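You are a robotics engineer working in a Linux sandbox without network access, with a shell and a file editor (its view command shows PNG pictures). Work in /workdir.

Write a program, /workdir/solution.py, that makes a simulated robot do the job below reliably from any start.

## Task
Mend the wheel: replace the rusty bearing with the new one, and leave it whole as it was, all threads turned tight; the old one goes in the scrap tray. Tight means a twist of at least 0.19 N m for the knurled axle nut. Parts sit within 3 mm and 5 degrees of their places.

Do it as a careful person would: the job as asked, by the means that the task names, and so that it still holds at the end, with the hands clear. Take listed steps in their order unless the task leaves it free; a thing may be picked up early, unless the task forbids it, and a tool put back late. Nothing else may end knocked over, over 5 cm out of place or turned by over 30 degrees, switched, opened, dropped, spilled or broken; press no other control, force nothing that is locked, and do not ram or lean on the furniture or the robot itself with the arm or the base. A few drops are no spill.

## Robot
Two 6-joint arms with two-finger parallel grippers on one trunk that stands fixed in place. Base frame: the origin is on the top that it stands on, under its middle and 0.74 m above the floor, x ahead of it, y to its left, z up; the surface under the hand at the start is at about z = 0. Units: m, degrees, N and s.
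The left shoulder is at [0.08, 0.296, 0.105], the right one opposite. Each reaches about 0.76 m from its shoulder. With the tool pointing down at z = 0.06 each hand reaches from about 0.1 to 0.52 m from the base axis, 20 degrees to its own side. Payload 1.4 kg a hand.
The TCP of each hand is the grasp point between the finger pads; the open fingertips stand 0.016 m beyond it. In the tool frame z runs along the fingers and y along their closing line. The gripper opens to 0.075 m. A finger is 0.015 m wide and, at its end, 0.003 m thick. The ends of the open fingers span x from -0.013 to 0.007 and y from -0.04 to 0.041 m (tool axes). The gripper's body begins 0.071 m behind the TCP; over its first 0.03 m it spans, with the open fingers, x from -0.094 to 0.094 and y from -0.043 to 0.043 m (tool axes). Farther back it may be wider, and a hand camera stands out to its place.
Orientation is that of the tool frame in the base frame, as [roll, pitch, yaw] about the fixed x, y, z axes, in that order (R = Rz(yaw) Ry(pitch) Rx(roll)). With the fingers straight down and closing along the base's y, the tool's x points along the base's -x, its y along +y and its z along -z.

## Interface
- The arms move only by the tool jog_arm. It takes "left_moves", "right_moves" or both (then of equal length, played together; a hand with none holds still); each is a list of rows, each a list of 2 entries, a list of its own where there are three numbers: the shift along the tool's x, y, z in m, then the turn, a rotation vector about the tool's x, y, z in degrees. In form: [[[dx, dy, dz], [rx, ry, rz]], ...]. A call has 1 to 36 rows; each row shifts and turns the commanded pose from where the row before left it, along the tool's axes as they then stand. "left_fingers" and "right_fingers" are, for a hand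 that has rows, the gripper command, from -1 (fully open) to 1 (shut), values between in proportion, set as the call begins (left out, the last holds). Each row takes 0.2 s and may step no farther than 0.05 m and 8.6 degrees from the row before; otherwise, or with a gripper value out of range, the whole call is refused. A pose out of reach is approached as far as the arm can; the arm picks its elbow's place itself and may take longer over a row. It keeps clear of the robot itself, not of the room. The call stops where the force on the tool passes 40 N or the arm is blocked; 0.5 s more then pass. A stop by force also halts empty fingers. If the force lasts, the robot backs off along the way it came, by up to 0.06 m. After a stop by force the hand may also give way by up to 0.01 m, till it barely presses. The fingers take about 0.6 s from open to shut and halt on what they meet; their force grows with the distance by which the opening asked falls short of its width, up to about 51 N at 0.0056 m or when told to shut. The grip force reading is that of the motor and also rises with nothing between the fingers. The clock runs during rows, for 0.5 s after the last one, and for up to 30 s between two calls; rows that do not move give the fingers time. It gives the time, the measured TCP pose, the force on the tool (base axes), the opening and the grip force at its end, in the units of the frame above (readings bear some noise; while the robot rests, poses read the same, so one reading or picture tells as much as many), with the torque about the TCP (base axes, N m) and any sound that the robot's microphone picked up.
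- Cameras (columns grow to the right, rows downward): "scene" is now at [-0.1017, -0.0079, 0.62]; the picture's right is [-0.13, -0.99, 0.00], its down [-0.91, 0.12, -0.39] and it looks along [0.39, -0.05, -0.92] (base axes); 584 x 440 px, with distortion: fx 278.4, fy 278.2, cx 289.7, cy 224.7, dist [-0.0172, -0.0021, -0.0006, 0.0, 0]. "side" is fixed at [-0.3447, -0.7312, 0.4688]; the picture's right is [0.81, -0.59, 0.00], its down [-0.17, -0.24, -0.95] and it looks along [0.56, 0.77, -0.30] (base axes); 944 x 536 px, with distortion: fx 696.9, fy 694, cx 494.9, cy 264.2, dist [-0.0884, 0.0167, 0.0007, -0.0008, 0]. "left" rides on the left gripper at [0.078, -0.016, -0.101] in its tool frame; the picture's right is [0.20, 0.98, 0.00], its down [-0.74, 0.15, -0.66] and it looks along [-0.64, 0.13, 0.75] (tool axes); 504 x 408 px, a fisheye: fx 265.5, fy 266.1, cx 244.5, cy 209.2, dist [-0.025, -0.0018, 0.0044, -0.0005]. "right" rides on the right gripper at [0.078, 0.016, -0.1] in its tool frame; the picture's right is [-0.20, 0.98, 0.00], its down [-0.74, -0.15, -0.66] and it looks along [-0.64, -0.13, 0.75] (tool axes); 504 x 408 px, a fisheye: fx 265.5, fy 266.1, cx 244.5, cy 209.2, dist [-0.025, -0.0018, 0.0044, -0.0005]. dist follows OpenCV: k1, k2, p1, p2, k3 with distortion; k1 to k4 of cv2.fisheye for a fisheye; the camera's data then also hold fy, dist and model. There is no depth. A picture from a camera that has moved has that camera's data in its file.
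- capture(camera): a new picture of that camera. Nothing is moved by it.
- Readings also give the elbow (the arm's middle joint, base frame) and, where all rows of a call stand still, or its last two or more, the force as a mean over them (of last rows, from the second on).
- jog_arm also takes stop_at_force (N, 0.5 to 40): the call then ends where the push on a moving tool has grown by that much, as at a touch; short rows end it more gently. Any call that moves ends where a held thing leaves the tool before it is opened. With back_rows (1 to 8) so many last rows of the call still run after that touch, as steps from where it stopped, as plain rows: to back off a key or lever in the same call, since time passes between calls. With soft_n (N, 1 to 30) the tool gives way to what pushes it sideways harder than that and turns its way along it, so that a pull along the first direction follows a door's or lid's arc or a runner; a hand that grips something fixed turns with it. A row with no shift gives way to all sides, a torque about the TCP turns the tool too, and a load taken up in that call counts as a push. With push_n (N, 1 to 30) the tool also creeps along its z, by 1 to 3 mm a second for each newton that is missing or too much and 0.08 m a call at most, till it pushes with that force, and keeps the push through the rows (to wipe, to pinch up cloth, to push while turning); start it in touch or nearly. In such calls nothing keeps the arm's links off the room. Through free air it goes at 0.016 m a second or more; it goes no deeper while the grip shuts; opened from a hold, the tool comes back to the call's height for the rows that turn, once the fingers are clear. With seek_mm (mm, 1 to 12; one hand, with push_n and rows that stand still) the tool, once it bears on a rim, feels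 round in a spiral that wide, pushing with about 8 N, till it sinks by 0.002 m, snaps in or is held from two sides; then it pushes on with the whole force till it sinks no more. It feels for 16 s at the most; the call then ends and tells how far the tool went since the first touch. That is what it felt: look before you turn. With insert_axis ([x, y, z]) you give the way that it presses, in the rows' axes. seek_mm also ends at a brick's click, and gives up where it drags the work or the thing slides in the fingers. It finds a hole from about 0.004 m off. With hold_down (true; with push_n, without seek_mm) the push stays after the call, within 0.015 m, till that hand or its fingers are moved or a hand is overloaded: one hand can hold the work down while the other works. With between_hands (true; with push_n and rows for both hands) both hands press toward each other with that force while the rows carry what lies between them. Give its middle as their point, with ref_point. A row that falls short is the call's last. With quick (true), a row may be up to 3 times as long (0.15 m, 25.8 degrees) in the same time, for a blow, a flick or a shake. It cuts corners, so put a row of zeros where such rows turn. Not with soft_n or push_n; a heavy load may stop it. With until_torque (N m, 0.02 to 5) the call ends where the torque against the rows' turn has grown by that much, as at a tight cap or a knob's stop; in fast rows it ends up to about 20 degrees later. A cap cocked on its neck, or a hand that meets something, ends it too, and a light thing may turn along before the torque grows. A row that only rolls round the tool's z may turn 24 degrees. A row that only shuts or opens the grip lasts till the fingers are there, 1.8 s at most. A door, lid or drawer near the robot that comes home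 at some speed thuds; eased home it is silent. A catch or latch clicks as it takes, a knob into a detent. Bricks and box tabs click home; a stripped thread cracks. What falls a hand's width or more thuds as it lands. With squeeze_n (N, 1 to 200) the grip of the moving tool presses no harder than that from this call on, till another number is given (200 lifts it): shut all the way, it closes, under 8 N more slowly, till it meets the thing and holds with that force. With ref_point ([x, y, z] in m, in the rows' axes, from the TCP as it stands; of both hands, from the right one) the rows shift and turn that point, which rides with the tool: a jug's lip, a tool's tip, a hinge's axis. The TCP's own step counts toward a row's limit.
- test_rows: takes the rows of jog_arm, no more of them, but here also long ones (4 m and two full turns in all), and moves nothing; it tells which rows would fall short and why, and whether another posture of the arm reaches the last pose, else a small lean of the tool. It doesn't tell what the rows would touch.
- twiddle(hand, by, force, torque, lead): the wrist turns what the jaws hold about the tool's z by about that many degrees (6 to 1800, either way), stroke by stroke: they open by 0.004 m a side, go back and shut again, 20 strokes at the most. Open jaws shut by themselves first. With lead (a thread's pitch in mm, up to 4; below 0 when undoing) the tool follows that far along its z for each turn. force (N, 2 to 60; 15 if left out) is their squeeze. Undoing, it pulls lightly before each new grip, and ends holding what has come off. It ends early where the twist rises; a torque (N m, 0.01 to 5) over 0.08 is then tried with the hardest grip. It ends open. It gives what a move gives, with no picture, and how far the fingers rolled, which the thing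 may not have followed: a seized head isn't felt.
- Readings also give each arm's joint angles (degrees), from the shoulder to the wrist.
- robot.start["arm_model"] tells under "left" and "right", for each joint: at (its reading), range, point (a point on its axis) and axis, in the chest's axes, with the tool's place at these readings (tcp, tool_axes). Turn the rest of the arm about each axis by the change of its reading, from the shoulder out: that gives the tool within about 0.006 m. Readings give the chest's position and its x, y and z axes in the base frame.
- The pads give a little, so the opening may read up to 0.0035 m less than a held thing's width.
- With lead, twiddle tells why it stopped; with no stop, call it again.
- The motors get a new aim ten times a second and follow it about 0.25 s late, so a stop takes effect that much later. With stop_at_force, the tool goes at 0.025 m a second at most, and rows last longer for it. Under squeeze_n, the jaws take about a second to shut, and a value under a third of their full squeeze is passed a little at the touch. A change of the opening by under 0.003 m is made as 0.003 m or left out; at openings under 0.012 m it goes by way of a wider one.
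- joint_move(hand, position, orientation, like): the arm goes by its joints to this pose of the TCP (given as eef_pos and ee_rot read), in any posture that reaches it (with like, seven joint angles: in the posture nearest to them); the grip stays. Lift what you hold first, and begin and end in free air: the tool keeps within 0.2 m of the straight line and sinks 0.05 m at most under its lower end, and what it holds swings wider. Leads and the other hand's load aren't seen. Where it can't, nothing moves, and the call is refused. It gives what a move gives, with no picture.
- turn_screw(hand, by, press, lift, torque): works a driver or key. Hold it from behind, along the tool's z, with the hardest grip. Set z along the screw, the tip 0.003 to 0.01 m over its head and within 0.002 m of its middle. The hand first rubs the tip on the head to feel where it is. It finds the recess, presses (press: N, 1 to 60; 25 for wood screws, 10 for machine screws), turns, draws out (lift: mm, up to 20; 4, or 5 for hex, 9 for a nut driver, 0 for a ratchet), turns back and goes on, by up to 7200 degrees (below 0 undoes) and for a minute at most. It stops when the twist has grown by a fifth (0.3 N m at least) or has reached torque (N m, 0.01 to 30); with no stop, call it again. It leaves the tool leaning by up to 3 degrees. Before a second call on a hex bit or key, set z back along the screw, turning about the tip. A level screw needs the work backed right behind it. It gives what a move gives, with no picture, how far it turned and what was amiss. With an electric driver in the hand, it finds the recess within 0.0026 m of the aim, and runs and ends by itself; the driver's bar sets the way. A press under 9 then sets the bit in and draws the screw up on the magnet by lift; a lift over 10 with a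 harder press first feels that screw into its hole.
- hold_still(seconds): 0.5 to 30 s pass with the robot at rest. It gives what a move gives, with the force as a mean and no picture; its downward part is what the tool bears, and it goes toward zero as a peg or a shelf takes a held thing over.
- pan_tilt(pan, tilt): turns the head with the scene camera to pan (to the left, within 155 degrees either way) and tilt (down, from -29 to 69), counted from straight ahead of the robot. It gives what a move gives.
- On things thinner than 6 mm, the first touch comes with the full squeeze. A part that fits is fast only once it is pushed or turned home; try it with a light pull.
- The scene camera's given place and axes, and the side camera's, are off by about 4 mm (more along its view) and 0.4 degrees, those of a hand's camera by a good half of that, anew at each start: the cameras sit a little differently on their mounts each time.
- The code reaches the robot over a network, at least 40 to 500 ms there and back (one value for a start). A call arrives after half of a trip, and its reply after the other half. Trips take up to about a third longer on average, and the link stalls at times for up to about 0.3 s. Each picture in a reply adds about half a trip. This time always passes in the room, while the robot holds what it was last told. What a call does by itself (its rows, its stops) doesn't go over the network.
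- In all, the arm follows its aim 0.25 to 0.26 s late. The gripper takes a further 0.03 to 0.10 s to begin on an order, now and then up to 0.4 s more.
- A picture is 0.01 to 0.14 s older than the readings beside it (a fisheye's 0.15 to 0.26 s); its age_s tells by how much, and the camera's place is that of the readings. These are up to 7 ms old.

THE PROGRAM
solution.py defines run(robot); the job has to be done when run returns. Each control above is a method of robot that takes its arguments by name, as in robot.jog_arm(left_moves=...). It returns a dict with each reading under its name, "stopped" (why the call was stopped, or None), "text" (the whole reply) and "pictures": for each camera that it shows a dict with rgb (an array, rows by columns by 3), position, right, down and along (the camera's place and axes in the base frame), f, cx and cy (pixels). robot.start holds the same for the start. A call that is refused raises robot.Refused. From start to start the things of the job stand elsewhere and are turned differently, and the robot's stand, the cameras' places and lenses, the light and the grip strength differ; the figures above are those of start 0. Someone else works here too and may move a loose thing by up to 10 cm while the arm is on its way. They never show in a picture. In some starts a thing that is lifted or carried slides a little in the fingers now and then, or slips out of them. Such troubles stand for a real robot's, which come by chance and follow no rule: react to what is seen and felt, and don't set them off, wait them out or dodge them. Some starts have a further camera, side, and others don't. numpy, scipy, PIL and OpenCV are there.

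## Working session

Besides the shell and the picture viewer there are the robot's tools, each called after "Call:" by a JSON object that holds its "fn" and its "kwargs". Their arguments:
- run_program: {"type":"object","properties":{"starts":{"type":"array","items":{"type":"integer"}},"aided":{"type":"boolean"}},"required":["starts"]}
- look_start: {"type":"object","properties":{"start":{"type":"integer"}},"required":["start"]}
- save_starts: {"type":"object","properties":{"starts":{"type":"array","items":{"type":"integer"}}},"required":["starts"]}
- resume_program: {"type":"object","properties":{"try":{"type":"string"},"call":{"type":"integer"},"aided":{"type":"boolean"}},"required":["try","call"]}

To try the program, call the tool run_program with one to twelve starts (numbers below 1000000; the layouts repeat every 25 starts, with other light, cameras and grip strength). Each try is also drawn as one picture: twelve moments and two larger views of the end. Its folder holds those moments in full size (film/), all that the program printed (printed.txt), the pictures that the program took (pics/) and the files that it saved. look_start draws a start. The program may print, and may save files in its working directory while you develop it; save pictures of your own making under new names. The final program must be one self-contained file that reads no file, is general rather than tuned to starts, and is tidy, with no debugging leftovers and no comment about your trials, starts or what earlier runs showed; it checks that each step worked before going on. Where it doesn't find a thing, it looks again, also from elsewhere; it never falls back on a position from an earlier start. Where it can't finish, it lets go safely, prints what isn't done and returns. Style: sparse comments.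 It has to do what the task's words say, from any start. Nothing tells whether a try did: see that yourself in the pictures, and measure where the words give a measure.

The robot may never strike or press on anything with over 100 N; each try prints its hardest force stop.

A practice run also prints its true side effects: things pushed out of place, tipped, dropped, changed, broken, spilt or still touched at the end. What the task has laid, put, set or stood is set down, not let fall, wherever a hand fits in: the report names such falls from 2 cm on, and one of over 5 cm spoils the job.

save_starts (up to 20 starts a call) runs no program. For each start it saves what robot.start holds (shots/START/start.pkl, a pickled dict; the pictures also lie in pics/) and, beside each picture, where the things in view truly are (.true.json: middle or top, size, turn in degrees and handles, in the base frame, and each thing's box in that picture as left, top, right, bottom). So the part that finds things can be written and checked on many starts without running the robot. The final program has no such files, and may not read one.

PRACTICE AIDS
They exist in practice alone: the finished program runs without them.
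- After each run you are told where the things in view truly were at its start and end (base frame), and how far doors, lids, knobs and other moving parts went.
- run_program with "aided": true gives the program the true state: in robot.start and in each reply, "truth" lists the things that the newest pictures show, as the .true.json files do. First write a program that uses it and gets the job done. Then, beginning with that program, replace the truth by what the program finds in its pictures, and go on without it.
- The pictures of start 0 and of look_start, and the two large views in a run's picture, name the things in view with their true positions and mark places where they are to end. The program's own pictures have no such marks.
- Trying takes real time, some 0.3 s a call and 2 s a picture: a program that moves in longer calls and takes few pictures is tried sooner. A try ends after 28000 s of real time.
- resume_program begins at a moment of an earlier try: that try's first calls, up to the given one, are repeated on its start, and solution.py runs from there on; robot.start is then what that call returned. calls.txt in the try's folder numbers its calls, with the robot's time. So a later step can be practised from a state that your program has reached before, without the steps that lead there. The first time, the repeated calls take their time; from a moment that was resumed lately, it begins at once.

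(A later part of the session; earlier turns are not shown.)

```bash
cd /workdir; sed -n 1,470p src/e_job.py
```

```text
# The job

CLEAR, HOVER = 0.16, 0.07
TILTS, TILT_PLAY = (-35, 45), 8
THREAD_TOP = 0.128
FAINT, FOUND, SURE = 0.31, 0.42, 0.5
DISH_RADIUS, DISH_HEIGHT = 0.041, 0.09
TIGHT, WRIST_FRICTION, FIRM = 0.19, 0.2, 0.6
FOLDED = np.radians(150)  # with the elbow bent more, the wrist may touch the upper arm
POLE_LEAN = np.array([-0.31, 0, 0])


class Job:
    def __init__(self, robot):
        self.robot = robot
        self.left, self.right = Arm(robot, 'left'), Arm(robot, 'right')
        self.stack = [RUSTY, WHEEL, OUTER, COLLAR, NUT, CAP]
        self.place = {}
        self.fallen = {}  # the axes of parts that do not simply stand on the table or sit on the axle
        self.axle = self.tray = self.leaflet = None
        self.examined, self.tried = [], []  # places looked at and grips tried since the last good grip
        self.tilt, self.posture, self.floor = {}, {}, {}
        self.stroke = 0

    def body(self, part):
        return part.lying(self.place[part], self.fallen.get(part, UP))

    def from_axle(self, p):
        return norm((p - self.axle)[:2])

    def forget(self, part):
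        if part in self.stack:
            self.stack.remove(part)
        self.place.pop(part, None)
        self.fallen.pop(part, None)

    # Keeping clear

    def clearance(self, balls, skip=()):
        """The least distance of the balls from the things around; blocks are upright, rounded boxes."""
        blocks = [(0 * UP, 0, (0, 0), 0.055, 0.075)]
        blocks += [(arm.base, 0, (0, 0), 0.052, 0.16) for arm in (self.left, self.right)]
        if self.axle is not None:
            blocks += [(self.axle, 0, (0, 0), radius, top)
                       for shape, radius, top in ((STAND, 0.075, 0.008), (AXLE, 0.019, AXLE.height)) if shape not in skip]
        if self.tray:
            middle, yaw = self.tray
            blocks += [(middle + TRAY_HALF[i % 2] * toward(wall), wall, (0, TRAY_HALF[1 - i % 2]), 0.005, TRAY_RIM)
                       for i, wall in enumerate(yaw + 90 * np.arange(4))]
        P = balls[:, :3]
        pole = np.maximum(P[:, 2:] - 0.09, 0) * POLE_LEAN
        distances = [self.off_leaflet(P) - 0.012, norm(P * LEVEL - pole, axis=1) - 0.02]
        distances += [self.body(part).distance(P) for part in self.place if part not in skip]
        for middle, yaw, half, radius, top in blocks:
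            beside = norm(np.maximum(np.abs((P - middle) @ np.c_[toward(yaw), toward(yaw + 90)]) - half, 0), axis=1) - radius
            above = P[:, 2] - top
            distances.append(np.hypot(np.maximum(beside, 0), np.maximum(above, 0)) + np.minimum(np.maximum(beside, above), 0))
        return (np.min(distances, axis=0) - balls[:, 3]).min()

    def room_at(self, foot, part):
        return self.clearance(np.r_[foot, part.shape.radius][None], [part])

    def off_leaflet(self, P):
        if not self.leaflet:
            return np.ones(len(P))
        edge, yaw = self.leaflet
        behind, along, z = (P - edge) @ toward(yaw), (P - edge) @ toward(yaw + 90), P[:, 2]
        ahead = z * np.cos(LEAFLET_SLOPE) - behind * np.sin(LEAFLET_SLOPE)
        return np.max([ahead, np.abs(along) - LEAFLET_HALF, z - LEAFLET_TOP, behind - LEAFLET_DEPTH], axis=0)

    def over_table(self, arm, q):
        """Behind the trunk, and right of the tray and the right arm, the table ends; what stands there is not seen."""
        elbow, wrist = arm.chain.links(q)[2][2:4]
        edge = min(self.right.base[1], self.tray[0][1]) - 0.03
        return min(elbow[1] + 0.07, wrist[1]) > edge and (wrist[0] > 0.02 or abs(wrist[1]) > 0.25)

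    def way(self, arm, *stops):
        """Joint positions from where the arm is through these stops, and the room at each."""
        corners = np.array([arm.q, *stops])
        far = np.r_[0, np.cumsum(np.abs(np.diff(corners, axis=0)).max(1) + 1e-6)]
        path = np.array([np.interp(far[-1] * eased(np.degrees(far[-1]), 5.5), far, joint) for joint in corners.T]).T
        return list(path), [min(self.clearance(b), (b[:, 2] - b[:, 3]).min() - 0.02) for b in map(arm.balls, (arm.q, *path))]

    def route(self, arm, goal):
        """The first way to the goal that keeps well clear of everything, else the clearest."""
        if arm.chain.slack(goal) < -2:
            raise Trouble(f'the {arm.name} arm cannot reach that far')
        a, b = arm.swung(arm.q), arm.swung(goal)
        detours = [[arm.perch(h, r) for h in headings]
                   for headings in ([(a + b) / 2], [a], [b], [a, b]) for r in (0.21, 0.17, 0.26)]
        detours += [[arm.gate(a)], [arm.gate(b)], [arm.perch(a, 0.17), arm.gate(a)]]
        narrow = []
        for detour in [[]] + detours:
            path, room = self.way(arm, *detour, goal)
            log('route', arm.name, arm.chain.forward(goal + arm.offset)[0] * 1000, 'vias', len(detour), 'room %.0f' % (min(room) * 1000))  #DEV
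            if min(room) < min(0.022, room[0], room[-1]) - 0.003:
                if min(room) > min(0.003, room[0], room[-1]) - 0.003:
                    narrow.append((min(room), path))
            elif arm.passes(path):
                return path
        for _, path in sorted(narrow, key=lambda option: -option[0]):
            if arm.passes(path):
                return path
        raise Trouble(f'the {arm.name} arm finds no clear way')

    def go(self, arm, goal, **options):
        arm.drive(self.route(arm, goal), free=0.4, **options)

    def travel(self, arm, pose, **options):
        self.go(arm, arm.solve(pose), **options)

    def rest(self, arm):
        self.go(arm, arm.perch(60 if arm is self.left else 0))

    def postures(self, arm, hold, foot, opening, lift, skip=(), yaws=range(-130, 131, 10)):
        """Orientations in which the hand can stand there and rise by lift, as (merit, room, R), the best first."""
        found = []
        for yaw in yaws:
            R = stand(hold, foot, tool(arm.heading(foot) + yaw, tilt_of(hold)))[1]
            joints = [arm.solve(stand(hold, foot + z * UP, R)) for z in (0, lift)]
            slack = min(map(arm.chain.slack, joints))
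            hands = [arm.balls(q, opening) for q in joints] if slack > 2 else None
            if hands and (hands[0] @ [0, 0, 1, -1.15]).min() > -0.003:
                room = min(self.clearance(balls, skip) for balls in hands)
                found.append((min(room, 0.025) + 0.0004 * min(slack, 12) - 0.00002 * abs(yaw), room, R))
        return sorted(found, key=lambda option: -option[0])

    def best_posture(self, arm, hold, foot, *more):
        for _, _, R in self.postures(arm, hold, foot, *more):
            return R
        raise Trouble(f'the {arm.name} hand cannot get to {foot.round(2)}')

    def grips(self, arm, part):
        """The grips on a loose part that have room, the best first; some have it nearer to one finger. The last resort
        is one fingertip on its top, which drags it into the open. Beside the stand, the fingertips stay above its plate.
        A tipped part is taken across its level diameter, else by its faces."""
        foot, axis, usual, options = self.place[part], self.fallen.get(part, UP), self.tilt[arm.name], []
        top, rim = part.shape.height + 0.002, WIDEST / 2 + part.shape.radius - 0.0035
        height = max(min(0.0155 - foot[2], top) * (self.from_axle(foot) < 0.125), part.grip)
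        facing = {yaw: abs(axis @ toward(arm.heading(foot) + yaw + 90)) for yaw in range(-130, 131, 10)}
        across, faces = [yaw for yaw in facing if facing[yaw] < 0.2], [yaw for yaw in facing if facing[yaw] > 0.96]
        ways = [(usual + more, aside, height, part.opening, across) for more in (0, -6, 6) for aside in (0, -0.008, 0.008)]
        openings = [(part.opening, across), (part.width + 0.012, across)]
        if part in self.fallen:
            openings.append((part.shape.height + 0.028, faces))
        elif part is not WHEEL:
            ways += [(tilt, aside, part.shape.height, WIDEST, across) for tilt in (-25, -15) for aside in (-rim, rim)]
        ways += [(tilt, 0, height, *opening) for tilt in np.linspace(*TILTS, 9) for opening in openings]
        skip = [STAND, part] if part.small or axis[2] > 0.95 else [STAND]
        wanted = min(self.room_at(foot, part) + 0.018, 0.06)
        for tilt, aside, height, usual_opening, yaws in ways:
            hold = pinch(part, tilt, aside, height - part.grip)
            opening, drags = min(usual_opening + 2 * abs(aside), WIDEST), abs(aside) == rim
            for merit, room, R in self.postures(arm, hold, foot, opening, HOVER, skip, yaws):
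                held = part.body(foot, R.T @ axis)
                cost = 0.0005 * abs(tilt_of(held) - usual) + 0.04 * abs(held.axis[1])
                cost += abs(aside) + 0.01 * (opening < part.opening)
                worth = 4 * (room > 0.01) + (-1 if drags or room < 0.002 else 2 if self.askew(arm, held) else 4)
                worth -= 2 * sum(dragging == drags and R[:, 1] @ line > 0.85 for dragging, line in self.tried)
                helps = not drags or self.room_at(dragged(hold, foot, R), part) > wanted
                if helps and room > (-0.004 if part in self.fallen else 0.002):
                    options.append((merit - cost, worth, hold, R, opening, room))
        return [option[1:] for option in sorted(options, key=lambda option: (-option[1], -option[0]))]

    def may_dip(self, arm, path, hold, foot, R, play=0.0):
        """Whether, at the end of that path, the robot lets the hand go down to the foot and up, with play to all sides."""
        shifts = [abs(z) * UP + play * toward(90 * i) for i, z in enumerate(np.linspace(HOVER, -HOVER, 15))]
        joints = [arm.solve(stand(hold, foot + shift, R), path[-1]) for shift in shifts]
        return min(map(arm.chain.slack, joints)) >= 0 and arm.passes(path, joints)

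    def approach(self, arm, part):
        """The best grip that the arm can get to, with some play if that can be had, and the way there."""
        foot, best = self.place[part], (-1, None)
        log('  approach', foot * 1000, np.degrees(arm.offset))  #DEV
        for worth, hold, R, opening, room in self.grips(arm, part):
            if best[0] >= worth + 5:
                break
            goal = arm.solve(stand(hold, foot + HOVER * UP, R))
            path, passing = self.way(arm, goal)
            if min(passing) < 0.012:
                folded = self.way(arm, arm.perch(arm.swung(goal), 0.17), goal)
                path, passing = max((path, passing), folded, key=lambda way: min(way[1]))
            worth += min(passing) > 0.012
            grade = 0  #DEV
            for play, points in ((0.004, 4), (0, 1)):
                if min(passing) > 0.002 and worth + points > best[0] and self.may_dip(arm, path, hold, foot, R, play):
                    best = worth + points, (hold, R, opening, room, path)
                    grade = worth + points  #DEV
                    DEV['choice'] = 'tilt %.0f yaw %.0f aside %.0f room %.0f' % (tilt_of(hold), (np.degrees(np.arctan2(-R[0, 1], R[1, 1])) - arm.heading(foot) + 180) % 360 - 180, hold.foot[1] * 1000, room * 1000), 'passing %.0f grade %d' % (min(passing) * 1000, grade)  #DEV
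            log('  try tilt %.0f yaw %.0f aside %.0f room %.0f' % (tilt_of(hold), (np.degrees(np.arctan2(-R[0, 1], R[1, 1])) - arm.heading(foot) + 180) % 360 - 180, hold.foot[1] * 1000, room * 1000), 'passing %.0f grade %d' % (min(passing) * 1000, grade), DEV.pop('rows', '') if not grade else '')  #DEV
        if best[1] is None:
            raise Beyond(f'the {arm.name} hand cannot get to the {part.name}')
        log('  chose', *DEV['choice'])  #DEV
        return best[1]

    def askew(self, arm, hold):
        return abs(tilt_of(hold) - self.tilt[arm.name]) > TILT_PLAY + 4 or abs(hold.axis[1]) > 0.5

    # Finding things

    def overview(self, pan=0):
        self.robot.pan_tilt(pan=pan, tilt=66)
        pic = self.robot.capture(camera='scene')['pictures']['scene']
        table = Plan(View(pic), 0.2 * toward(pan), 0.25, 0.01)
        return View(pic, balance(np.median(table.rgb[table.seen > 0], axis=0), WOOD))

    def survey(self):
        for pan in (0, -30, 30):
            view = self.overview(pan)
            score, foot = Plan(view, 0.25 * toward(pan) + 0.09 * UP, 0.45, 0.002).rounds(WHEEL.shape, 1)[0]
            if score > 0.45 and self.axle is None:
                self.axle = foot
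            self.see_tray(view, 0.25 * toward(pan), 0.55)
            if self.axle is not None and self.tray:
                break
        else:
            raise Trouble('the wheel and the scrap tray were not both found')
        self.place = {part: self.axle + part.seat * UP for part in self.stack}
        self.map_table(self.right, view)
        behind = Plan(view, np.array([self.axle[0] + 0.52, self.axle[1], 0]), 0.5, 0.005)
        score, middle, yaw = behind.oblong(STEEL, (0.015, LEAFLET_HALF), (0.03, 0, 0.03), range(-44, 45, 2))
        if score > 0.45:
            self.leaflet = middle - 0.015 * toward(yaw), yaw
        for foot in self.candidates(view, SPARE, self.axle, 0.5)[:1]:
            self.place[SPARE] = foot
        log('survey', self.axle * 1000, self.tray, self.leaflet, self.place.get(SPARE))  #DEV

    def map_table(self, arm, view):
        """Notes how far the table beside the arm is bare around each point."""
        plan = Plan(view, arm.base + 0.15 * toward(60), 0.35, 0.004)
        colour = tint(cv2.blur(plan.rgb, (3, 3)))
        wood = np.median(colour[(plan.seen > 0) & (np.abs(colour - WOOD) < 0.2).all(-1)], axis=0)
        taken = cv2.morphologyEx(np.uint8((np.abs(colour - wood) > 0.075).any(-1) * plan.seen), cv2.MORPH_OPEN, np.ones((5, 5)))
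        bare = cv2.distanceTransform(1 - taken, cv2.DIST_L2, 5) * plan.step
        self.floor[arm.name] = plan.points, np.where(plan.seen, bare, 0.002)

    def see_tray(self, view, near, half):
        plan = Plan(view, near * LEVEL + 0.034 * UP, half, 0.004)
        score, middle, yaw = plan.oblong(GOLD, TRAY_HALF, (0.02,) * 3, range(0, 180, 6))
        log('  tray %.2f' % score, middle * 1000, yaw)  #DEV
        if score > 0.4:
            self.tray = middle, yaw
        return score > 0.4

    def in_tray(self, foot):
        middle, yaw = self.tray
        return (np.abs((foot - middle) @ np.c_[toward(yaw), toward(yaw + 90)]) < TRAY_HALF - 0.005).all()

    def candidates(self, view, part, near, half, level=0.0, tipped=False):
        """Places that look like the part and are not taken by something else. A tipped part may lie on another one."""
        plan = Plan(view, near * LEVEL + (level + 0.85 * part.shape.height) * UP, half, 0.002)
        others = [foot * LEVEL for other, foot in self.place.items()
                  if other is not part and (not tipped or other is WHEEL or other.shape is part.shape)] + [self.axle]
        peaks = plan.rounds(part.shape, 5) + (plan.rounds(BEARING_ON_EDGE, 5) if tipped and part.shape is BEARING else [])
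        return [foot + level * UP for score, foot in sorted(peaks, key=lambda peak: -peak[0])
                if score > 0.12 and norm(foot - others, axis=1).min() > 0.025 and self.off_leaflet(foot[None])[0] > 0]

    def assembly(self, without=None):
        shapes = [(part.shape, self.place[part][2]) for part in self.stack if part is not without]
        return Body([(AXLE, 0.0)] + shapes, self.axle)

    def surroundings(self, arm):
        return [Body([(STAND, 0.0)], self.axle)] + ([arm.held] if arm.part else [])

    def sight_axle(self, arm, wide=False):
        """Corrects the arm by what is on the axle."""
        view, seen = arm.look(), self.assembly()
        if wide:
            seen.foot = Plan(view, self.axle + 0.09 * UP, 0.16, 0.002).rounds(WHEEL.shape, 1)[0][1]
        quality = track(view, seen, self.surroundings(arm), reaches=(24, 12, 6, 3, 2, 2)[0 if wide else 1:], lean=6)
        log_fit('axle', quality, seen, self.assembly())  #DEV
        if quality > FOUND:
            arm.learn(seen, self.assembly())
        return quality > FOUND

    def sight_on_axle(self, arm, part, heights):
        """Looks for the part at about these heights on the axle; notes where it is."""
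        view, below = arm.look(), self.assembly(without=part)
        for z in (z for z in heights if z >= part.seat):
            seen, base = part.body(self.axle + z * UP), self.assembly(without=part)
            if WHEEL in self.stack and part is not WHEEL and track(view, base, [seen]) > FOUND:
                log_fit('base', 1, base, below)  #DEV
                seen = part.body(base.at(z), base.axis)
            else:
                base = below
            quality = track(view, seen, [base, *self.surroundings(arm)], loose=0.004, lean=2)
            foot = frame(base.axis).T @ (seen.centre - base.foot) - seen.middle * UP
            log('  on axle', part.name, 'q=%.2f' % quality, foot * 1000, 'seat', part.seat * 1000, 'lean %.1f' % seen.lean)  #DEV
            if quality > FOUND and norm(foot[:2]) < 0.007:
                if abs(foot[2] - part.seat) < (0.0025 if base is not below else 0.004):
                    foot = part.seat * UP
                self.place[part] = self.axle + max(foot[2], part.seat) * UP
                if part not in self.stack:
                    self.stack.append(part)
                return True
        return False

    def sight_loose(self, arm, part, near):
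        """Looks for the part on the table; notes where it is, and corrects the arm's height and lean by it."""
        if part in self.fallen and not self.stands(self.body(part)):
            return self.sight_fallen(arm, part)
        view = arm.look()
        for foot in sorted(self.candidates(view, part, near, 0.22)[:3], key=lambda foot: norm(foot - near) > 0.03):
            level = TRAY_FLOOR * self.in_tray(foot)
            seen = part.body(foot + level * UP)
            quality = track(view, seen, lean=3)
            log_fit(part.name, quality, seen, part.body(near))  #DEV
            if quality > FOUND and abs(seen.foot[2]) < 0.025 and seen.lean < 12:
                seen = arm.learn(seen, part.body(seen.centre * LEVEL + level * UP), play=0.1)
                self.place[part] = seen.centre * LEVEL + level * UP
                self.fallen.pop(part, None)
                return True
        return part in self.fallen and self.sight_fallen(arm, part)

    def stands(self, body):
        return body.lean < 12 and body.foot[2] < 0.025 and self.from_axle(body.foot) > 0.09

    def sight_fallen(self, arm, part):
        """Beside the axle, the things on it show where the hand is; then the part need not be seen well."""
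        seen = self.body(part)
        placed = self.from_axle(seen.foot) < 0.12 and WHEEL in self.stack and self.sight_axle(arm)
        reaches, loose = ((5, 3, 2, 2), 0.003) if placed else ((20, 10, 5, 3, 2, 2), 0.01)
        quality = track(arm.look(), seen, [self.assembly()], reaches, loose, 5, part.small)
        log_fit(part.name + ' fallen %d' % placed, quality, seen, self.body(part))  #DEV
        if quality > (FOUND if placed else FAINT):
            self.place[part], self.fallen[part] = part.place_of(seen), seen.axis
        return placed or quality > FAINT

    def look_at(self, arm, target, side, distances):
        """A picture of the target, from that many degrees to the side; None if the hand cannot get there."""
        for distance, beyond, tilt in product(distances, (0, 0.07), (10, 30, -15, 45)):
            R = tool(arm.heading(target) + side, tilt)
            p = target - distance * R[:, 2] - beyond * R[:, 0]
            q = arm.solve((p, R))
            if arm.chain.slack(q) > 2 and self.over_table(arm, q) and self.clearance(arm.balls(q)) > 0.025:
                try:
                    path = self.route(arm, q)
                except Trouble:
                    continue
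                arm.drive(path, free=0.4)
                if self.from_axle(target) < 0.12 and WHEEL in self.stack:
                    self.sight_axle(arm)
                return arm.look()
        return None

    def lies(self, view, part, target, half):
        """The ways in which the part may lie around the target, on the table or on the wheel, the best first."""
        others, fits, on_wheel = [self.assembly()], [], target[2] > 0.06 and part is not WHEEL
        axes = [UP, -UP] + [leaning(lean, a) for lean in (35, 65, 95, 130) for a in range(0, 360, 40)]
        if on_wheel and part in (CAP, COLLAR):
            for a in range(0, 360, 15):
                axes = [leaning(lean, a) for lean in (-120, -90, -60, 60, 90, 120)] + [toward(a + 90), toward(a - 90)]
                middle = self.axle + DISH_RADIUS * toward(a) + DISH_HEIGHT * UP
                fits += tumble(view, part, middle, axes, others, reaches=(8, 4, 2, 2), loose=0.002, lean=8)
        else:
            for foot in self.candidates(view, part, target, half, 0.085 * on_wheel, True)[:4]:
                middle = foot + max(0.012, part.shape.height / 2) * UP
                fits += tumble(view, part, middle, axes, others, reaches=(16, 8, 4, 3, 2, 2), loose=0.02, lean=20)
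        return sorted([(quality, seen) for quality, seen in fits if quality > FOUND and self.credible(view, part, seen)],
                      key=lambda fit: -fit[0])

    def credible(self, view, part, seen):
        """Whether the part could lie there and be seen, or only something else that looks like it."""
        middle = seen.at(part.shape.height / 2)
        sight = np.c_[np.linspace(view.eye, middle, 30), np.zeros(30)]
        rim = circle(middle, seen.axis, min(part.shape.radius, 0.021))
        return (-0.02 < middle[2] < 0.13 and min(norm(middle - arm.base) for arm in (self.left, self.right)) < 0.6
                and middle[0] > -0.08 and self.clearance(sight, [part]) > -0.013
                and self.assembly().distance(rim).min() > -0.004 and self.off_leaflet(rim).min() > -0.01)

    def confirm(self, view, part, quality, guess):
        """Tries a guess on another picture; returns a score and the better fit. In the open, nothing rests at a slant."""
        seen = part.body(guess.foot, guess.axis)
        again = track(view, seen, [self.assembly()], (12, 6, 3, 2, 2), 0.005, 5, part.small)
        rests = 0.04 if (seen.lean + 12) % 90 < 24 else -0.06 * (self.room_at(seen.centre, part) > 0.01)
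        score = (quality + again) / 2 - 0.5 * norm(seen.axis - guess.axis) + rests
        if score > 0.4: log('   lie %.2f %.2f score %.2f lean %.0f to %.0f' % (quality, again, score, seen.lean, heading_of(seen.axis)), seen.at(part.shape.height / 2) * 1000)  #DEV
        return score * (again > FAINT), seen

    def examine(self, arm, part, target):
        """Finds how the part lies near the target. One picture leaves open which way it leans, so two must agree."""
        looks, promising = [], target[2] > 0.06
        log('  examine', target * 1000, true_place(arm, part))  #DEV
        for side in (-25, 25, 70, -70, 110, -110):
            view = self.look_at(arm, target, side, part.shape.radius + np.array([0.08, 0.12, 0.18, 0.26]))
            if not view:
                continue
            looks.append((view, self.lies(view, part, target, 0.06 + part.shape.radius)[:8]))
            log('   look', side, ['%.2f' % quality for quality, _ in looks[-1][1][:2]], 'pic', DEV['pics'])  #DEV
            promising |= any(quality > 0.55 for quality, _ in looks[-1][1])
            fits = [self.confirm(other, part, *guess) for (_, guesses), (other, _) in permutations(looks, 2) for guess in guesses]
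            score, seen = max(fits, key=lambda fit: fit[0], default=(0, None))
            if score > SURE:
                self.place[part], self.fallen[part] = part.place_of(seen), seen.axis
                if self.stands(seen):
                    self.sight_loose(arm, part, seen.foot * LEVEL)
                log('  found', self.place[part] * 1000, self.fallen.get(part))  #DEV
                return True
            if len(looks) == (4 if promising else 2):
                break
        return False

    def search(self, arm, part, near):
        """Looks for a part that is not where it was thought to be: on the axle, on the wheel, then ever farther off."""
        self.forget(part)
        if self.from_axle(near) < 0.09 and part.seat >= max([0] + [other.seat for other in self.stack]):
            self.over_axle(arm)
            if self.sight_on_axle(arm, part, (part.seat, part.seat + 0.008, 0.112, THREAD_TOP)):
                return
        arm.work_at('table')
        if self.from_axle(near) < 0.15 and WHEEL in self.stack and self.examine(arm, part, self.axle + DISH_HEIGHT * UP):
            return
        near, glimpses = near * LEVEL, []
        spots = [arm.base + radius * toward(a) for radius in (0.22, 0.48) for a in range(-105, 106, 42)]
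        spots = sorted([near, self.axle] + spots, key=lambda spot: norm(spot - near))
        for spot in spots:
            view = self.look_at(arm, spot, 0, (0.17, 0.25, 0.35))
            log('  sweep', spot * 1000, view is not None)  #DEV
            glimpses += [(quality - 0.5 * np.clip(norm(seen.centre - near) - 0.08, 0, 0.26), seen.centre)
                         for quality, seen in (self.lies(view, part, spot, 0.25) if view else []) if quality > SURE]
            for promise, glimpse in sorted(glimpses, key=lambda option: -option[0]):
                if (promise > SURE or spot is spots[-1]) and all(norm(glimpse - p) > 0.04 for p in self.examined):
                    log('  promise %.2f' % promise)  #DEV
                    self.examined.append(glimpse)
                    if self.examine(arm, part, glimpse):
                        return
        self.examined.clear()
        raise Beyond(f'the {arm.name} hand camera does not find the {part.name}')

    def parking_spot(self, arm, hold, owner, yaw):
        """The nearest bare piece of table on the owner's side that leaves room for the part and the hands, if any."""
        part, (points, bare) = arm.part, self.floor[owner.name]
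        holds = {owner: pinch(part, self.tilt[owner.name]), arm: hold}
        headings = [*range(20, 116, 5), *range(15, -61, -5)] if owner is self.left else range(60, -16, -5)
        best = -np.inf, None
        for heading, radius in product(headings, (0.24, 0.27, 0.3, 0.21, 0.33, 0.36)):
            foot = owner.base + radius * toward(heading)
            joints = [(a, a.solve(stand(h, foot + z * UP, tool(a.heading(foot) + yaw, tilt_of(h)))))
                      for a, h in holds.items() for z in (0, 0.06)]
            if any(a.chain.slack(q) < 5 or q[2] > FOLDED for a, q in joints):
                continue
            hands = np.vstack([a.balls(q, part.opening) for a, q in joints])
            room = min(self.clearance(hands) - 0.025, self.room_at(foot, part) - 0.04)
            free = bare.flat[norm(points - foot, axis=-1).argmin()]
            score = min(room, 0) + 0.5 * min(free - part.shape.radius - 0.045, 0)
            if score >= 0:
                return foot
            if room > -0.035 and free > 0 and score > best[0]:
                best = score, foot
        return best[1]

    # Taking and putting

    def at_axle(self, arm, hold, z, turn=0.0):
        return stand(hold, self.axle + z * UP, rotv(np.radians(turn) * UP) @ self.posture[arm.name])

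    def over_axle(self, arm, **options):
        arm.work_at('axle')
        tips = max([AXLE.height] + [self.place[part][2] + part.shape.height for part in self.stack]) + 0.02
        hold, z = (arm.hold, CLEAR) if arm.part else (pinch(COLLAR, self.tilt[arm.name]), tips)
        self.travel(arm, self.at_axle(arm, hold, z), **options)

    def close_on(self, arm, part):
        """Shuts the fingers on the part; a wrong width shows that they missed it."""
        arm.fingers(0)
        log('  grip', part.name, 'gap %.1f' % (arm.gap * 1000), arm.reply[arm.name + '_grasp_force'], true_place(arm, part))  #DEV
        if arm.gap < 0.008 or (abs(arm.gap - part.width) > 0.004 and part not in self.fallen):
            arm.fingers(part.opening)
            return False
        self.examined, self.tried = [], []
```

```bash
cd /workdir; sed -n 470,914p src/e_job.py
```

```text
        self.examined, self.tried = [], []
        hold = self.body(part).within(*arm.pose)
        axis = unit(hold.axis * [1, 0, 1])
        arm.part, arm.width, arm.unsure = part, arm.gap, part in self.fallen
        arm.hold = part.body(hold.at(part.grip) * [1, 0, 1] - part.grip * axis, axis)
        return True

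    def check_hold(self, arm):
        """Looks whether the part has shifted in the fingers."""
        seen = arm.held
        quality = track(arm.look(), seen, reaches=(12, 6, 3, 2, 2), loose=0.004, lean=4)
        log_fit('hold', quality, seen.within(*arm.pose), arm.hold)  #DEV
        if quality > FOUND:
            sure = 1 / (1 + np.degrees(np.sqrt(seen.spread[3, 3] + seen.spread[4, 4])) ** 2 / 4)
            seen = seen.within(*arm.pose)
            turned = np.degrees(norm(seen.axis - arm.hold.axis))
            axis = unit((arm.hold.axis + (1 if turned > 6 else sure) * (seen.axis - arm.hold.axis)) * [1, 0, 1])
            arm.hold = arm.part.body(seen.centre - seen.middle * axis, axis)

    def take_off(self, arm, part):
        hold = pinch(part, self.tilt[arm.name])
        self.over_axle(arm, opening=WIDEST)
        if not self.sight_axle(arm) or not self.sight_on_axle(arm, part, (self.place[part][2], THREAD_TOP, 0.112)):
            return self.search(arm, part, self.axle)
        z = self.place[part][2]
        arm.move(self.at_axle(arm, hold, z + 0.022), step=0.012, free=0.4)
        self.sight_axle(arm)
        for higher in (0, 0.003, -0.003):
            arm.settle(self.at_axle(arm, hold, z + higher), 0.003, step=0.006, opening=part.opening)
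            if self.close_on(arm, part):
                break
        else:
            raise Trouble(f'the fingers missed the {part.name}')
        if part is NUT:
            self.unscrew(arm)
        arm.load = part.weight
        self.forget(part)
        arm.move(self.at_axle(arm, arm.hold, CLEAR), step=0.008)
        if arm.held.foot[2] < AXLE.height + 0.003:
            raise Trouble(f'the {part.name} is stuck on the axle')

    def pick_up(self, arm, part):
        arm.work_at('table')
        was = self.place[part]
        self.go(arm, arm.gate(arm.heading(was)), opening=WIDEST)
        hold, R, opening, room, path = self.approach(arm, part)
        arm.drive(path, free=0.4)
        if not self.sight_loose(arm, part, was):
            return self.search(arm, part, was)
        moved, was = norm(self.place[part] - was), self.place[part]
        if moved > np.clip(room - 0.01, 0.008, 0.025) or (moved > 0.002 and not self.may_dip(arm, [arm.q], hold, was, R)):
            return
        arm.move(stand(hold, was + 0.028 * UP, R), free=0.4)
        if not self.sight_loose(arm, part, was) or norm(self.place[part] - was) > 0.012:
            return arm.move(stand(hold, was + HOVER * UP, R))
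        off = arm.settle(stand(hold, self.place[part], R), 0.003, step=0.007, opening=opening)
        drags = abs(hold.foot[1]) > part.shape.radius
        self.tried.append((drags, R[:, 1]))
        if drags and off < BLOCKED + 0.006:
            arm.fingers(0.015)
            self.place[part] = dragged(hold, self.place[part], R)
            log('  dragged', true_place(arm, part), arm.reply[arm.name + '_contact_force'])  #DEV
        elif off < BLOCKED and self.close_on(arm, part):
            arm.load = part.weight
            self.forget(part)
        arm.move(stand(hold, was + HOVER * UP, R), step=0.008)
        if part in self.fallen:
            self.search(arm, part, was)

    def take(self, arm, part, regrip):
        """A fallen part, and with regrip one that sits askew in the fingers, is set down and taken anew."""
        for _ in range(10):
            (self.take_off if part in self.stack else self.pick_up)(arm, part)
            if arm.part:
                self.check_hold(arm)
                if not (regrip and (arm.unsure or self.askew(arm, arm.hold))):
                    return
                self.park(arm, part)
        raise Trouble(f'the {part.name} could not be picked up')

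    def set_down(self, arm, hold, foot, R, opening):
        arm.move(stand(hold, foot + 0.014 * UP, R), step=0.012, free=0.4)
        for depth in (0.004, 0.009, 0.014, 0.019, 0.024):
            pose = stand(hold, foot - depth * UP, R)
            arm.move(pose, step=0.004)
            if arm.pose[0][2] - pose[0][2] > 0.004:
                break
        log('  set down', arm.held.foot * 1000, 'depth', depth, true_place(arm, arm.part))  #DEV
        self.place[arm.part] = arm.held.centre * LEVEL + foot[2] * UP
        arm.let_go(opening)
        arm.rise(0.11)

    def park(self, arm, part, owner=None):
        """Sets the part down as upright as the hand can; one that is upside down first comes to stand on edge."""
        arm.work_at('table')
        hold = propped(part, arm.hold, np.clip(tilt_of(arm.hold), *TILTS))
        for side, yaw in product([owner, arm] if owner else [arm], (0, -80, 80)):
            foot = self.parking_spot(arm, hold, side, yaw)
            if foot is not None:
                break
        else:
            raise Trouble(f'there is no room to set the {part.name} down')
        R = tool(arm.heading(foot) + yaw, tilt_of(hold))
        self.travel(arm, stand(hold, foot + 0.06 * UP, R))
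        self.check_hold(arm)
        hold = propped(part, arm.hold, np.clip(tilt_of(arm.hold), *TILTS))
        upright = hold.axis @ arm.hold.axis > 0.9 and not arm.unsure
        self.set_down(arm, hold, foot, R, min(part.opening - part.width + arm.width, WIDEST))
        if not (self.sight_loose(arm, part, self.place[part]) if upright else self.examine(arm, part, foot)):
            self.search(arm, part, foot)

    def scrap(self, arm, part):
        """The hand comes down steeply between the tray's walls, so the bearing touches down on its edge."""
        arm.work_at('table')
        hold, opening = propped(part, arm.hold, -8), part.width + 0.014
        for _ in range(4):
            foot = self.tray[0] + TRAY_FLOOR * UP
            R = self.best_posture(arm, hold, foot, opening, 0.1)
            self.travel(arm, stand(hold, foot + 0.1 * UP, R))
            if not self.see_tray(arm.look(), foot, 0.25):
                self.rest(arm)
                self.see_tray(self.overview(-20), foot, 0.5)
            elif norm((self.tray[0] - foot)[:2]) < 0.025:
                break
        else:
            raise Trouble('the scrap tray was not found')
        foot = self.tray[0] + TRAY_FLOOR * UP
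        self.set_down(arm, hold, foot, R, opening)
        self.see_tray(arm.look(), foot, 0.25)
        if not self.sight_loose(arm, part, foot):
            self.search(arm, part, foot)

    def stir(self, arm, z, radius):
        """Moves the held part round in a small circle while it bears down."""
        p, R = self.at_axle(arm, arm.hold, z)
        ways = [toward(a) * min(1, a / 90, (540 - a) / 90) for a in range(30, 541, 30)]
        arm.follow([(p + radius * way, rotv(0.02 * np.cross(UP, way)) @ R) for way in ways])

    def feed(self, arm, end, short=0.0):
        """Lowers the held part along the axle, feeling round where it catches; it may stay that far short of the end."""
        z = arm.held.foot[2]
        while z > end:
            z = max(end, z - (0.011 if z > 0.1 or z < end + 0.02 else 0.02))
            arm.move(self.at_axle(arm, arm.hold, z), step=0.005)
            log('  feed %.0f' % (z * 1000), (arm.held.foot - self.axle) * 1000, true_place(arm, arm.part))  #DEV
            for radius in (0.002, 0.004, 0.006):
                if arm.held.foot[2] > z + 0.0045:
                    self.stir(arm, max(z, arm.held.foot[2] - 0.006), radius)
                    arm.move(self.at_axle(arm, arm.hold, z), step=0.005)
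                    log('  stirred', radius, (arm.held.foot - self.axle) * 1000, true_place(arm, arm.part))  #DEV
            if arm.held.foot[2] > max(z + 0.0045, end + short):
                raise Trouble(f'the {arm.part.name} catches on the axle')

    def put_on(self, arm, part):
        self.over_axle(arm)
        self.check_hold(arm)
        arm.move(self.at_axle(arm, arm.hold, AXLE.height + 0.011), step=0.005, free=0.4)
        if WHEEL in self.stack:
            self.sight_axle(arm)
        arm.settle(self.at_axle(arm, arm.hold, AXLE.height + 0.005), 0.0015, step=0.004, free=0.4)
        arm.heard = ''
        if part is NUT:
            self.screw_on(arm)
        elif part is CAP:
            self.feed(arm, part.seat + 0.001)
            self.press_home(arm)
        else:
            self.feed(arm, part.seat, short=0.008)
            self.stir(arm, part.seat - 0.004, 0.002)
        arm.let_go(part.opening)
        self.stack.append(part)
        self.place[part] = self.axle + part.seat * UP
        hold = pinch(part, self.tilt[arm.name])
        if part is NUT:
            self.swing(arm, hold, 0, part.seat)
        arm.move(self.at_axle(arm, hold, part.seat + 0.03), step=0.01, opening=WIDEST)
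        found = self.sight_on_axle(arm, part, (part.seat, part.seat + 0.008))
        arm.move(self.at_axle(arm, pinch(COLLAR, self.tilt[arm.name]), 0.17), step=0.012)
        if not found:
            self.search(arm, part, self.axle)

    def press_home(self, arm):
        for force in (12, 18, 24, 30):
            if 'snap' in arm.heard or 'click' in arm.heard:
                return
            arm.move(self.at_axle(arm, arm.hold, CAP.seat), push=force)
            log('  press', force, arm.heard, true_place(arm, CAP))  #DEV
        arm.move(self.at_axle(arm, arm.hold, CAP.seat))
        if self.lifts(arm, 0.005):
            raise Trouble('the cap does not snap on')

    # The nut

    def turn_of(self, arm):
        return np.degrees(logr(arm.pose[1] @ self.posture[arm.name].T)[2])

    def swing(self, arm, hold, turn, z, pitch=0.0, **options):
        """Turns the hand about the axle to the angle turn, along a thread that starts at the height z."""
        start = self.turn_of(arm)
        turns = (turn - start) * eased(abs(turn - start), 15 if options.get('quick') else 7.5)
        return arm.follow([self.at_axle(arm, hold, z + pitch * a / 360, start + a) for a in turns], **options)

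    def lifts(self, arm, height=0.008):
        """Whether the held part follows a light pull."""
        p, R = arm.pose
        arm.move((p + height * UP, R), step=0.004)
        log('  pull %.1f' % ((arm.pose[0][2] - p[2]) * 1000), 'twist %.2f' % arm.twist, true_place(arm, arm.part))  #DEV
        return arm.pose[0][2] - p[2] > 0.0025

    def regrip(self, arm, turn):
        hold = pinch(NUT, self.tilt[arm.name])
        arm.let_go(0.062)
        self.swing(arm, hold, turn, self.place[NUT][2], quick=True, free=0.25)
        if not self.close_on(arm, NUT):
            raise Trouble('the fingers missed the nut')

    def turn_nut(self, arm, turn, **options):
        start = self.turn_of(arm)
        finished = self.swing(arm, arm.hold, turn, self.place[NUT][2], PITCH, **options)
        z = self.place[NUT][2] + PITCH * (self.turn_of(arm) - start) / 360
        self.place[NUT] = self.axle + np.clip(z, NUT.seat, THREAD_TOP) * UP
        log('  turned %.0f' % (self.turn_of(arm) - start), 'twist %.2f' % arm.twist, (arm.held.foot - self.axle) * 1000)  #DEV
        return finished

    def unscrew(self, arm):
        for _ in range(int(10 * 180 / self.stroke)):
            if self.lifts(arm):
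                return self.swing(arm, arm.hold, 0, THREAD_TOP + 0.008)
            self.regrip(arm, -self.stroke)
            self.turn_nut(arm, self.stroke)
        arm.let_go(NUT.opening)
        raise Trouble('the nut does not come off')

    def screw_on(self, arm):
        hover, bearing_down = THREAD_TOP + 0.007, THREAD_TOP - 0.004
        self.feed(arm, hover)
        for attempt in range(4):
            self.swing(arm, arm.hold, self.stroke, hover)
            arm.move(self.at_axle(arm, arm.hold, bearing_down, self.stroke), step=0.004)
            log('  on thread', (arm.held.foot - self.axle) * 1000, true_place(arm, NUT))  #DEV
            self.swing(arm, arm.hold, -self.stroke, bearing_down - 0.002 * attempt, PITCH, until_torque=0.25)
            if not self.lifts(arm):
                break
            self.swing(arm, arm.hold, 0, hover)
            self.check_hold(arm)
            self.sight_axle(arm)
        else:
            raise Trouble('the nut does not take the thread')
        self.stack.append(NUT)
        self.place[NUT] = self.axle + (THREAD_TOP - PITCH / 2) * UP
        enough, alarm = FIRM, 0.25
        for _ in range(int(14 * 180 / self.stroke)):
            self.regrip(arm, self.stroke)
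            if not self.turn_nut(arm, -self.stroke, until_torque=alarm) or arm.twist > 0.28:
                twist = self.tighten(arm)
                if twist > enough:
                    print(f'The nut stands firm at a twist of {twist:.2f} N m.')
                    return self.stack.remove(NUT)
                if twist > 0.28:
                    enough = max(enough - 0.06, TIGHT + WRIST_FRICTION)
                else:
                    alarm = min(alarm + 0.05, 0.4)
        arm.let_go(NUT.opening)
        raise Trouble('the nut does not get tight')

    def tighten(self, arm):
        """Turns on by small steps until the nut stands firm; returns the greatest twist felt."""
        self.regrip(arm, 15)
        turn, most = self.turn_of(arm), 0.0
        for _ in range(22):
            turn = min(turn, self.turn_of(arm)) - 1.6
            arm.move(self.at_axle(arm, arm.hold, self.place[NUT][2], turn))
            log('  tighten %.1f twist %.2f' % (self.turn_of(arm), arm.twist), true_place(arm, NUT) if arm.twist > 0.5 else '')  #DEV
            most = max(most, arm.twist)
            if most > FIRM:
                break
        return most

    # The steps

    def prepare(self):
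        views = {}
        for arm in (self.left, self.right):
            views[arm] = [arm.hand_view(self.robot.start['pictures'][arm.name])] if arm.gap > 0.074 else []
            arm.anchor()
            p, R = arm.pose
            arm.move((p + 0.04 * unit(arm.base - p * LEVEL) + 0.02 * UP, R), opening=WIDEST)
            self.go(arm, arm.perch(0))
            views[arm].append(arm.glance())
        self.rest(self.left)
        self.survey()
        self.choose_postures()
        for arm in (self.right, self.left):
            self.travel(arm, self.highest(arm, 0.195))
            arm.check_camera(views[arm] + [arm.glance()])
            seen = self.sight_axle(arm, wide=True)
            self.travel(arm, self.highest(arm, 0.175))
            if not self.sight_axle(arm, wide=not seen):
                raise Trouble(f'the {arm.name} hand camera does not see the wheel')
            self.rest(arm)
        self.map_table(self.left, self.left.look())
        self.choose_postures()

    def highest(self, arm, z):
        hold = pinch(COLLAR, self.tilt[arm.name])
        poses = [self.at_axle(arm, hold, z - 0.004 * i) for i in range(6)]
        return next((pose for pose in poses if arm.slack(pose) > 2), poses[-1])

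    def choose_postures(self):
        """The left hand leans out just enough to lift the wheel off. The right one leans so that the axle
        passes between its body and its camera when it reaches down to the lower bearing."""
        arm, heading = self.left, self.left.heading(self.axle)
        tilts = [t for t in range(13, 37, 2) if arm.slack(stand(pinch(WHEEL, t), self.axle + CLEAR * UP, tool(heading, t))) > 4]
        if not tilts:
            raise Trouble('the wheel is out of reach')
        self.tilt = {'left': tilts[0], 'right': -25}
        self.posture['left'] = tool(heading, tilts[0])
        hold = pinch(NUT, tilts[0])
        self.stroke = next((a for a in range(95, 30, -5)
                            if arm.slack(*(self.at_axle(arm, hold, THREAD_TOP + 0.01, s * (a + 8)) for s in (-1, 1))) > 3), 30)
        self.posture['right'] = self.best_posture(self.right, pinch(RUSTY, -25), self.place[RUSTY], WIDEST, 0.145,
                                                  [AXLE, STAND, *self.stack], range(-130, -99, 5))
        log('postures', self.tilt, self.stroke)  #DEV

    def done(self, part, put):
        """A part that has fallen beside the wheel may stay there until the wheel is out of the way."""
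        place = self.place.get(part)
        if put == self.park and WHEEL in self.stack and part not in self.stack:
            return place is None or place[2] < 0.05
        if place is None or (part in self.stack) != (put == self.put_on):
            return False
        if put == self.put_on:
            return place[2] <= part.seat
        if put == self.scrap:
            return self.in_tray(place)
        return self.from_axle(place) > 0.2 and part not in self.fallen

    def shift(self, owner, part, put):
        """Takes the part from wherever it is and puts it, again and again until that is seen to have worked.
        What is beyond the owner's hand, the other hand brings over."""
        arm, near, beyond, knocks = owner, (self.axle + owner.base) / 2, 0, 0
        by_hand = put == self.scrap or (put == self.put_on and part in (NUT, CAP))
        for _ in range(10):
            try:
                arm.anchor()
                if not arm.part:
                    if part not in self.place:
                        self.search(arm, part, near)
                    if arm is not owner and part in self.stack:
                        self.rest(arm)
                        arm = owner
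                    if self.done(part, put) and not by_hand and arm is owner:
                        return
                    near = self.place[part]
                    self.take(arm, part, put == self.put_on and arm is owner)
                if arm is not owner:
                    self.park(arm, part, owner)
                    self.rest(arm)
                    arm = owner
                    continue
                put(arm, part)
                if self.done(part, put):
                    return
            except (Trouble, self.robot.Refused) as trouble:
                print(f'{part.name}: {trouble}')
                if isinstance(trouble, Slipped):
                    near = arm.held.foot
                    arm.let_go(WIDEST)
                    self.forget(part)
                self.back_off(arm)
                knocks += isinstance(trouble, Blocked)
                if knocks == 3:
                    break
                if isinstance(trouble, Beyond):
                    self.rest(arm)
                    if put == self.scrap and self.done(part, put):
                        return
                    arm, beyond = self.left if arm is self.right else self.right, beyond + 1
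                    self.forget(part)
                    if put == self.park and self.done(part, put):
                        return
                    if beyond == 2 and put == self.put_on and WHEEL in self.stack:
                        self.uncover(part)
                    elif beyond == 4:
                        break
        raise Trouble(f'the {part.name} could not be put in its place')

    def uncover(self, part):
        """Takes the wheel off again to get at a part that may lie under it."""
        fitted = self.stack[self.stack.index(WHEEL):]
        for other in fitted[::-1] + [part]:
            self.shift(self.left, other, self.park)
        for other in fitted:
            self.shift(self.left, other, self.put_on)

    def back_off(self, arm):
        if arm.part in self.stack:
            arm.let_go(arm.part.opening)
        if not self.manages(arm.rise, 0.21 if arm.part is WHEEL else 0.19, step=0.008):
            self.manages(self.rest, arm)

    def manages(self, action, *arguments, **options):
        try:
            action(*arguments, **options)
        except (Trouble, self.robot.Refused) as trouble:
            print(trouble)
            return False
        return True

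    def steps(self):
        left, right, parts = self.left, self.right, [CAP, NUT, COLLAR, OUTER, WHEEL]
        steps = [('finding the parts', self.prepare)]
        steps += [(f'taking off the {part.name}', self.shift, left, part, self.park) for part in parts]
        steps += [(f'laying the {part.name} ready', self.shift, left, part, self.park) for part in parts[:-1]]
        steps += [('making room', self.rest, left),
                  ('scrapping the rusty bearing', self.shift, right, RUSTY, self.scrap),
                  ('fitting the new bearing', self.shift, right, SPARE, self.put_on),
                  ('making room', self.rest, right)]
        steps += [(f'fitting the {part.name}', self.shift, left, part, self.put_on) for part in parts[::-1]]
        return steps + [('clearing the hands', self.rest, left)]

    def give_up(self):
        for arm in (self.left, self.right):
            if arm.part:
                self.manages(self.scrap if arm.part is RUSTY else self.park, arm, arm.part)
            if arm.part:
                p, R = arm.pose
                self.manages(arm.move, (p - arm.held.foot[2] * UP, R), step=0.005, stop_at_force=15)
                self.manages(arm.let_go, WIDEST)
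                self.back_off(arm)
            self.manages(self.rest, arm)


def run(robot):
    job = Job(robot)
    steps, undone = job.steps(), []
    for i, (name, action, *arguments) in enumerate(steps):
        if skip_step(job, i, name): continue  #DEV
        if not job.manages(action, *arguments):
            undone.append(name)
            job.give_up()
            if RUSTY not in arguments or RUSTY in job.stack:
                undone += [step[0] for step in steps[i + 1:]]
                break
    print(f'Not done: {", ".join(undone)}.' if undone else 'The wheel is mended.')
```

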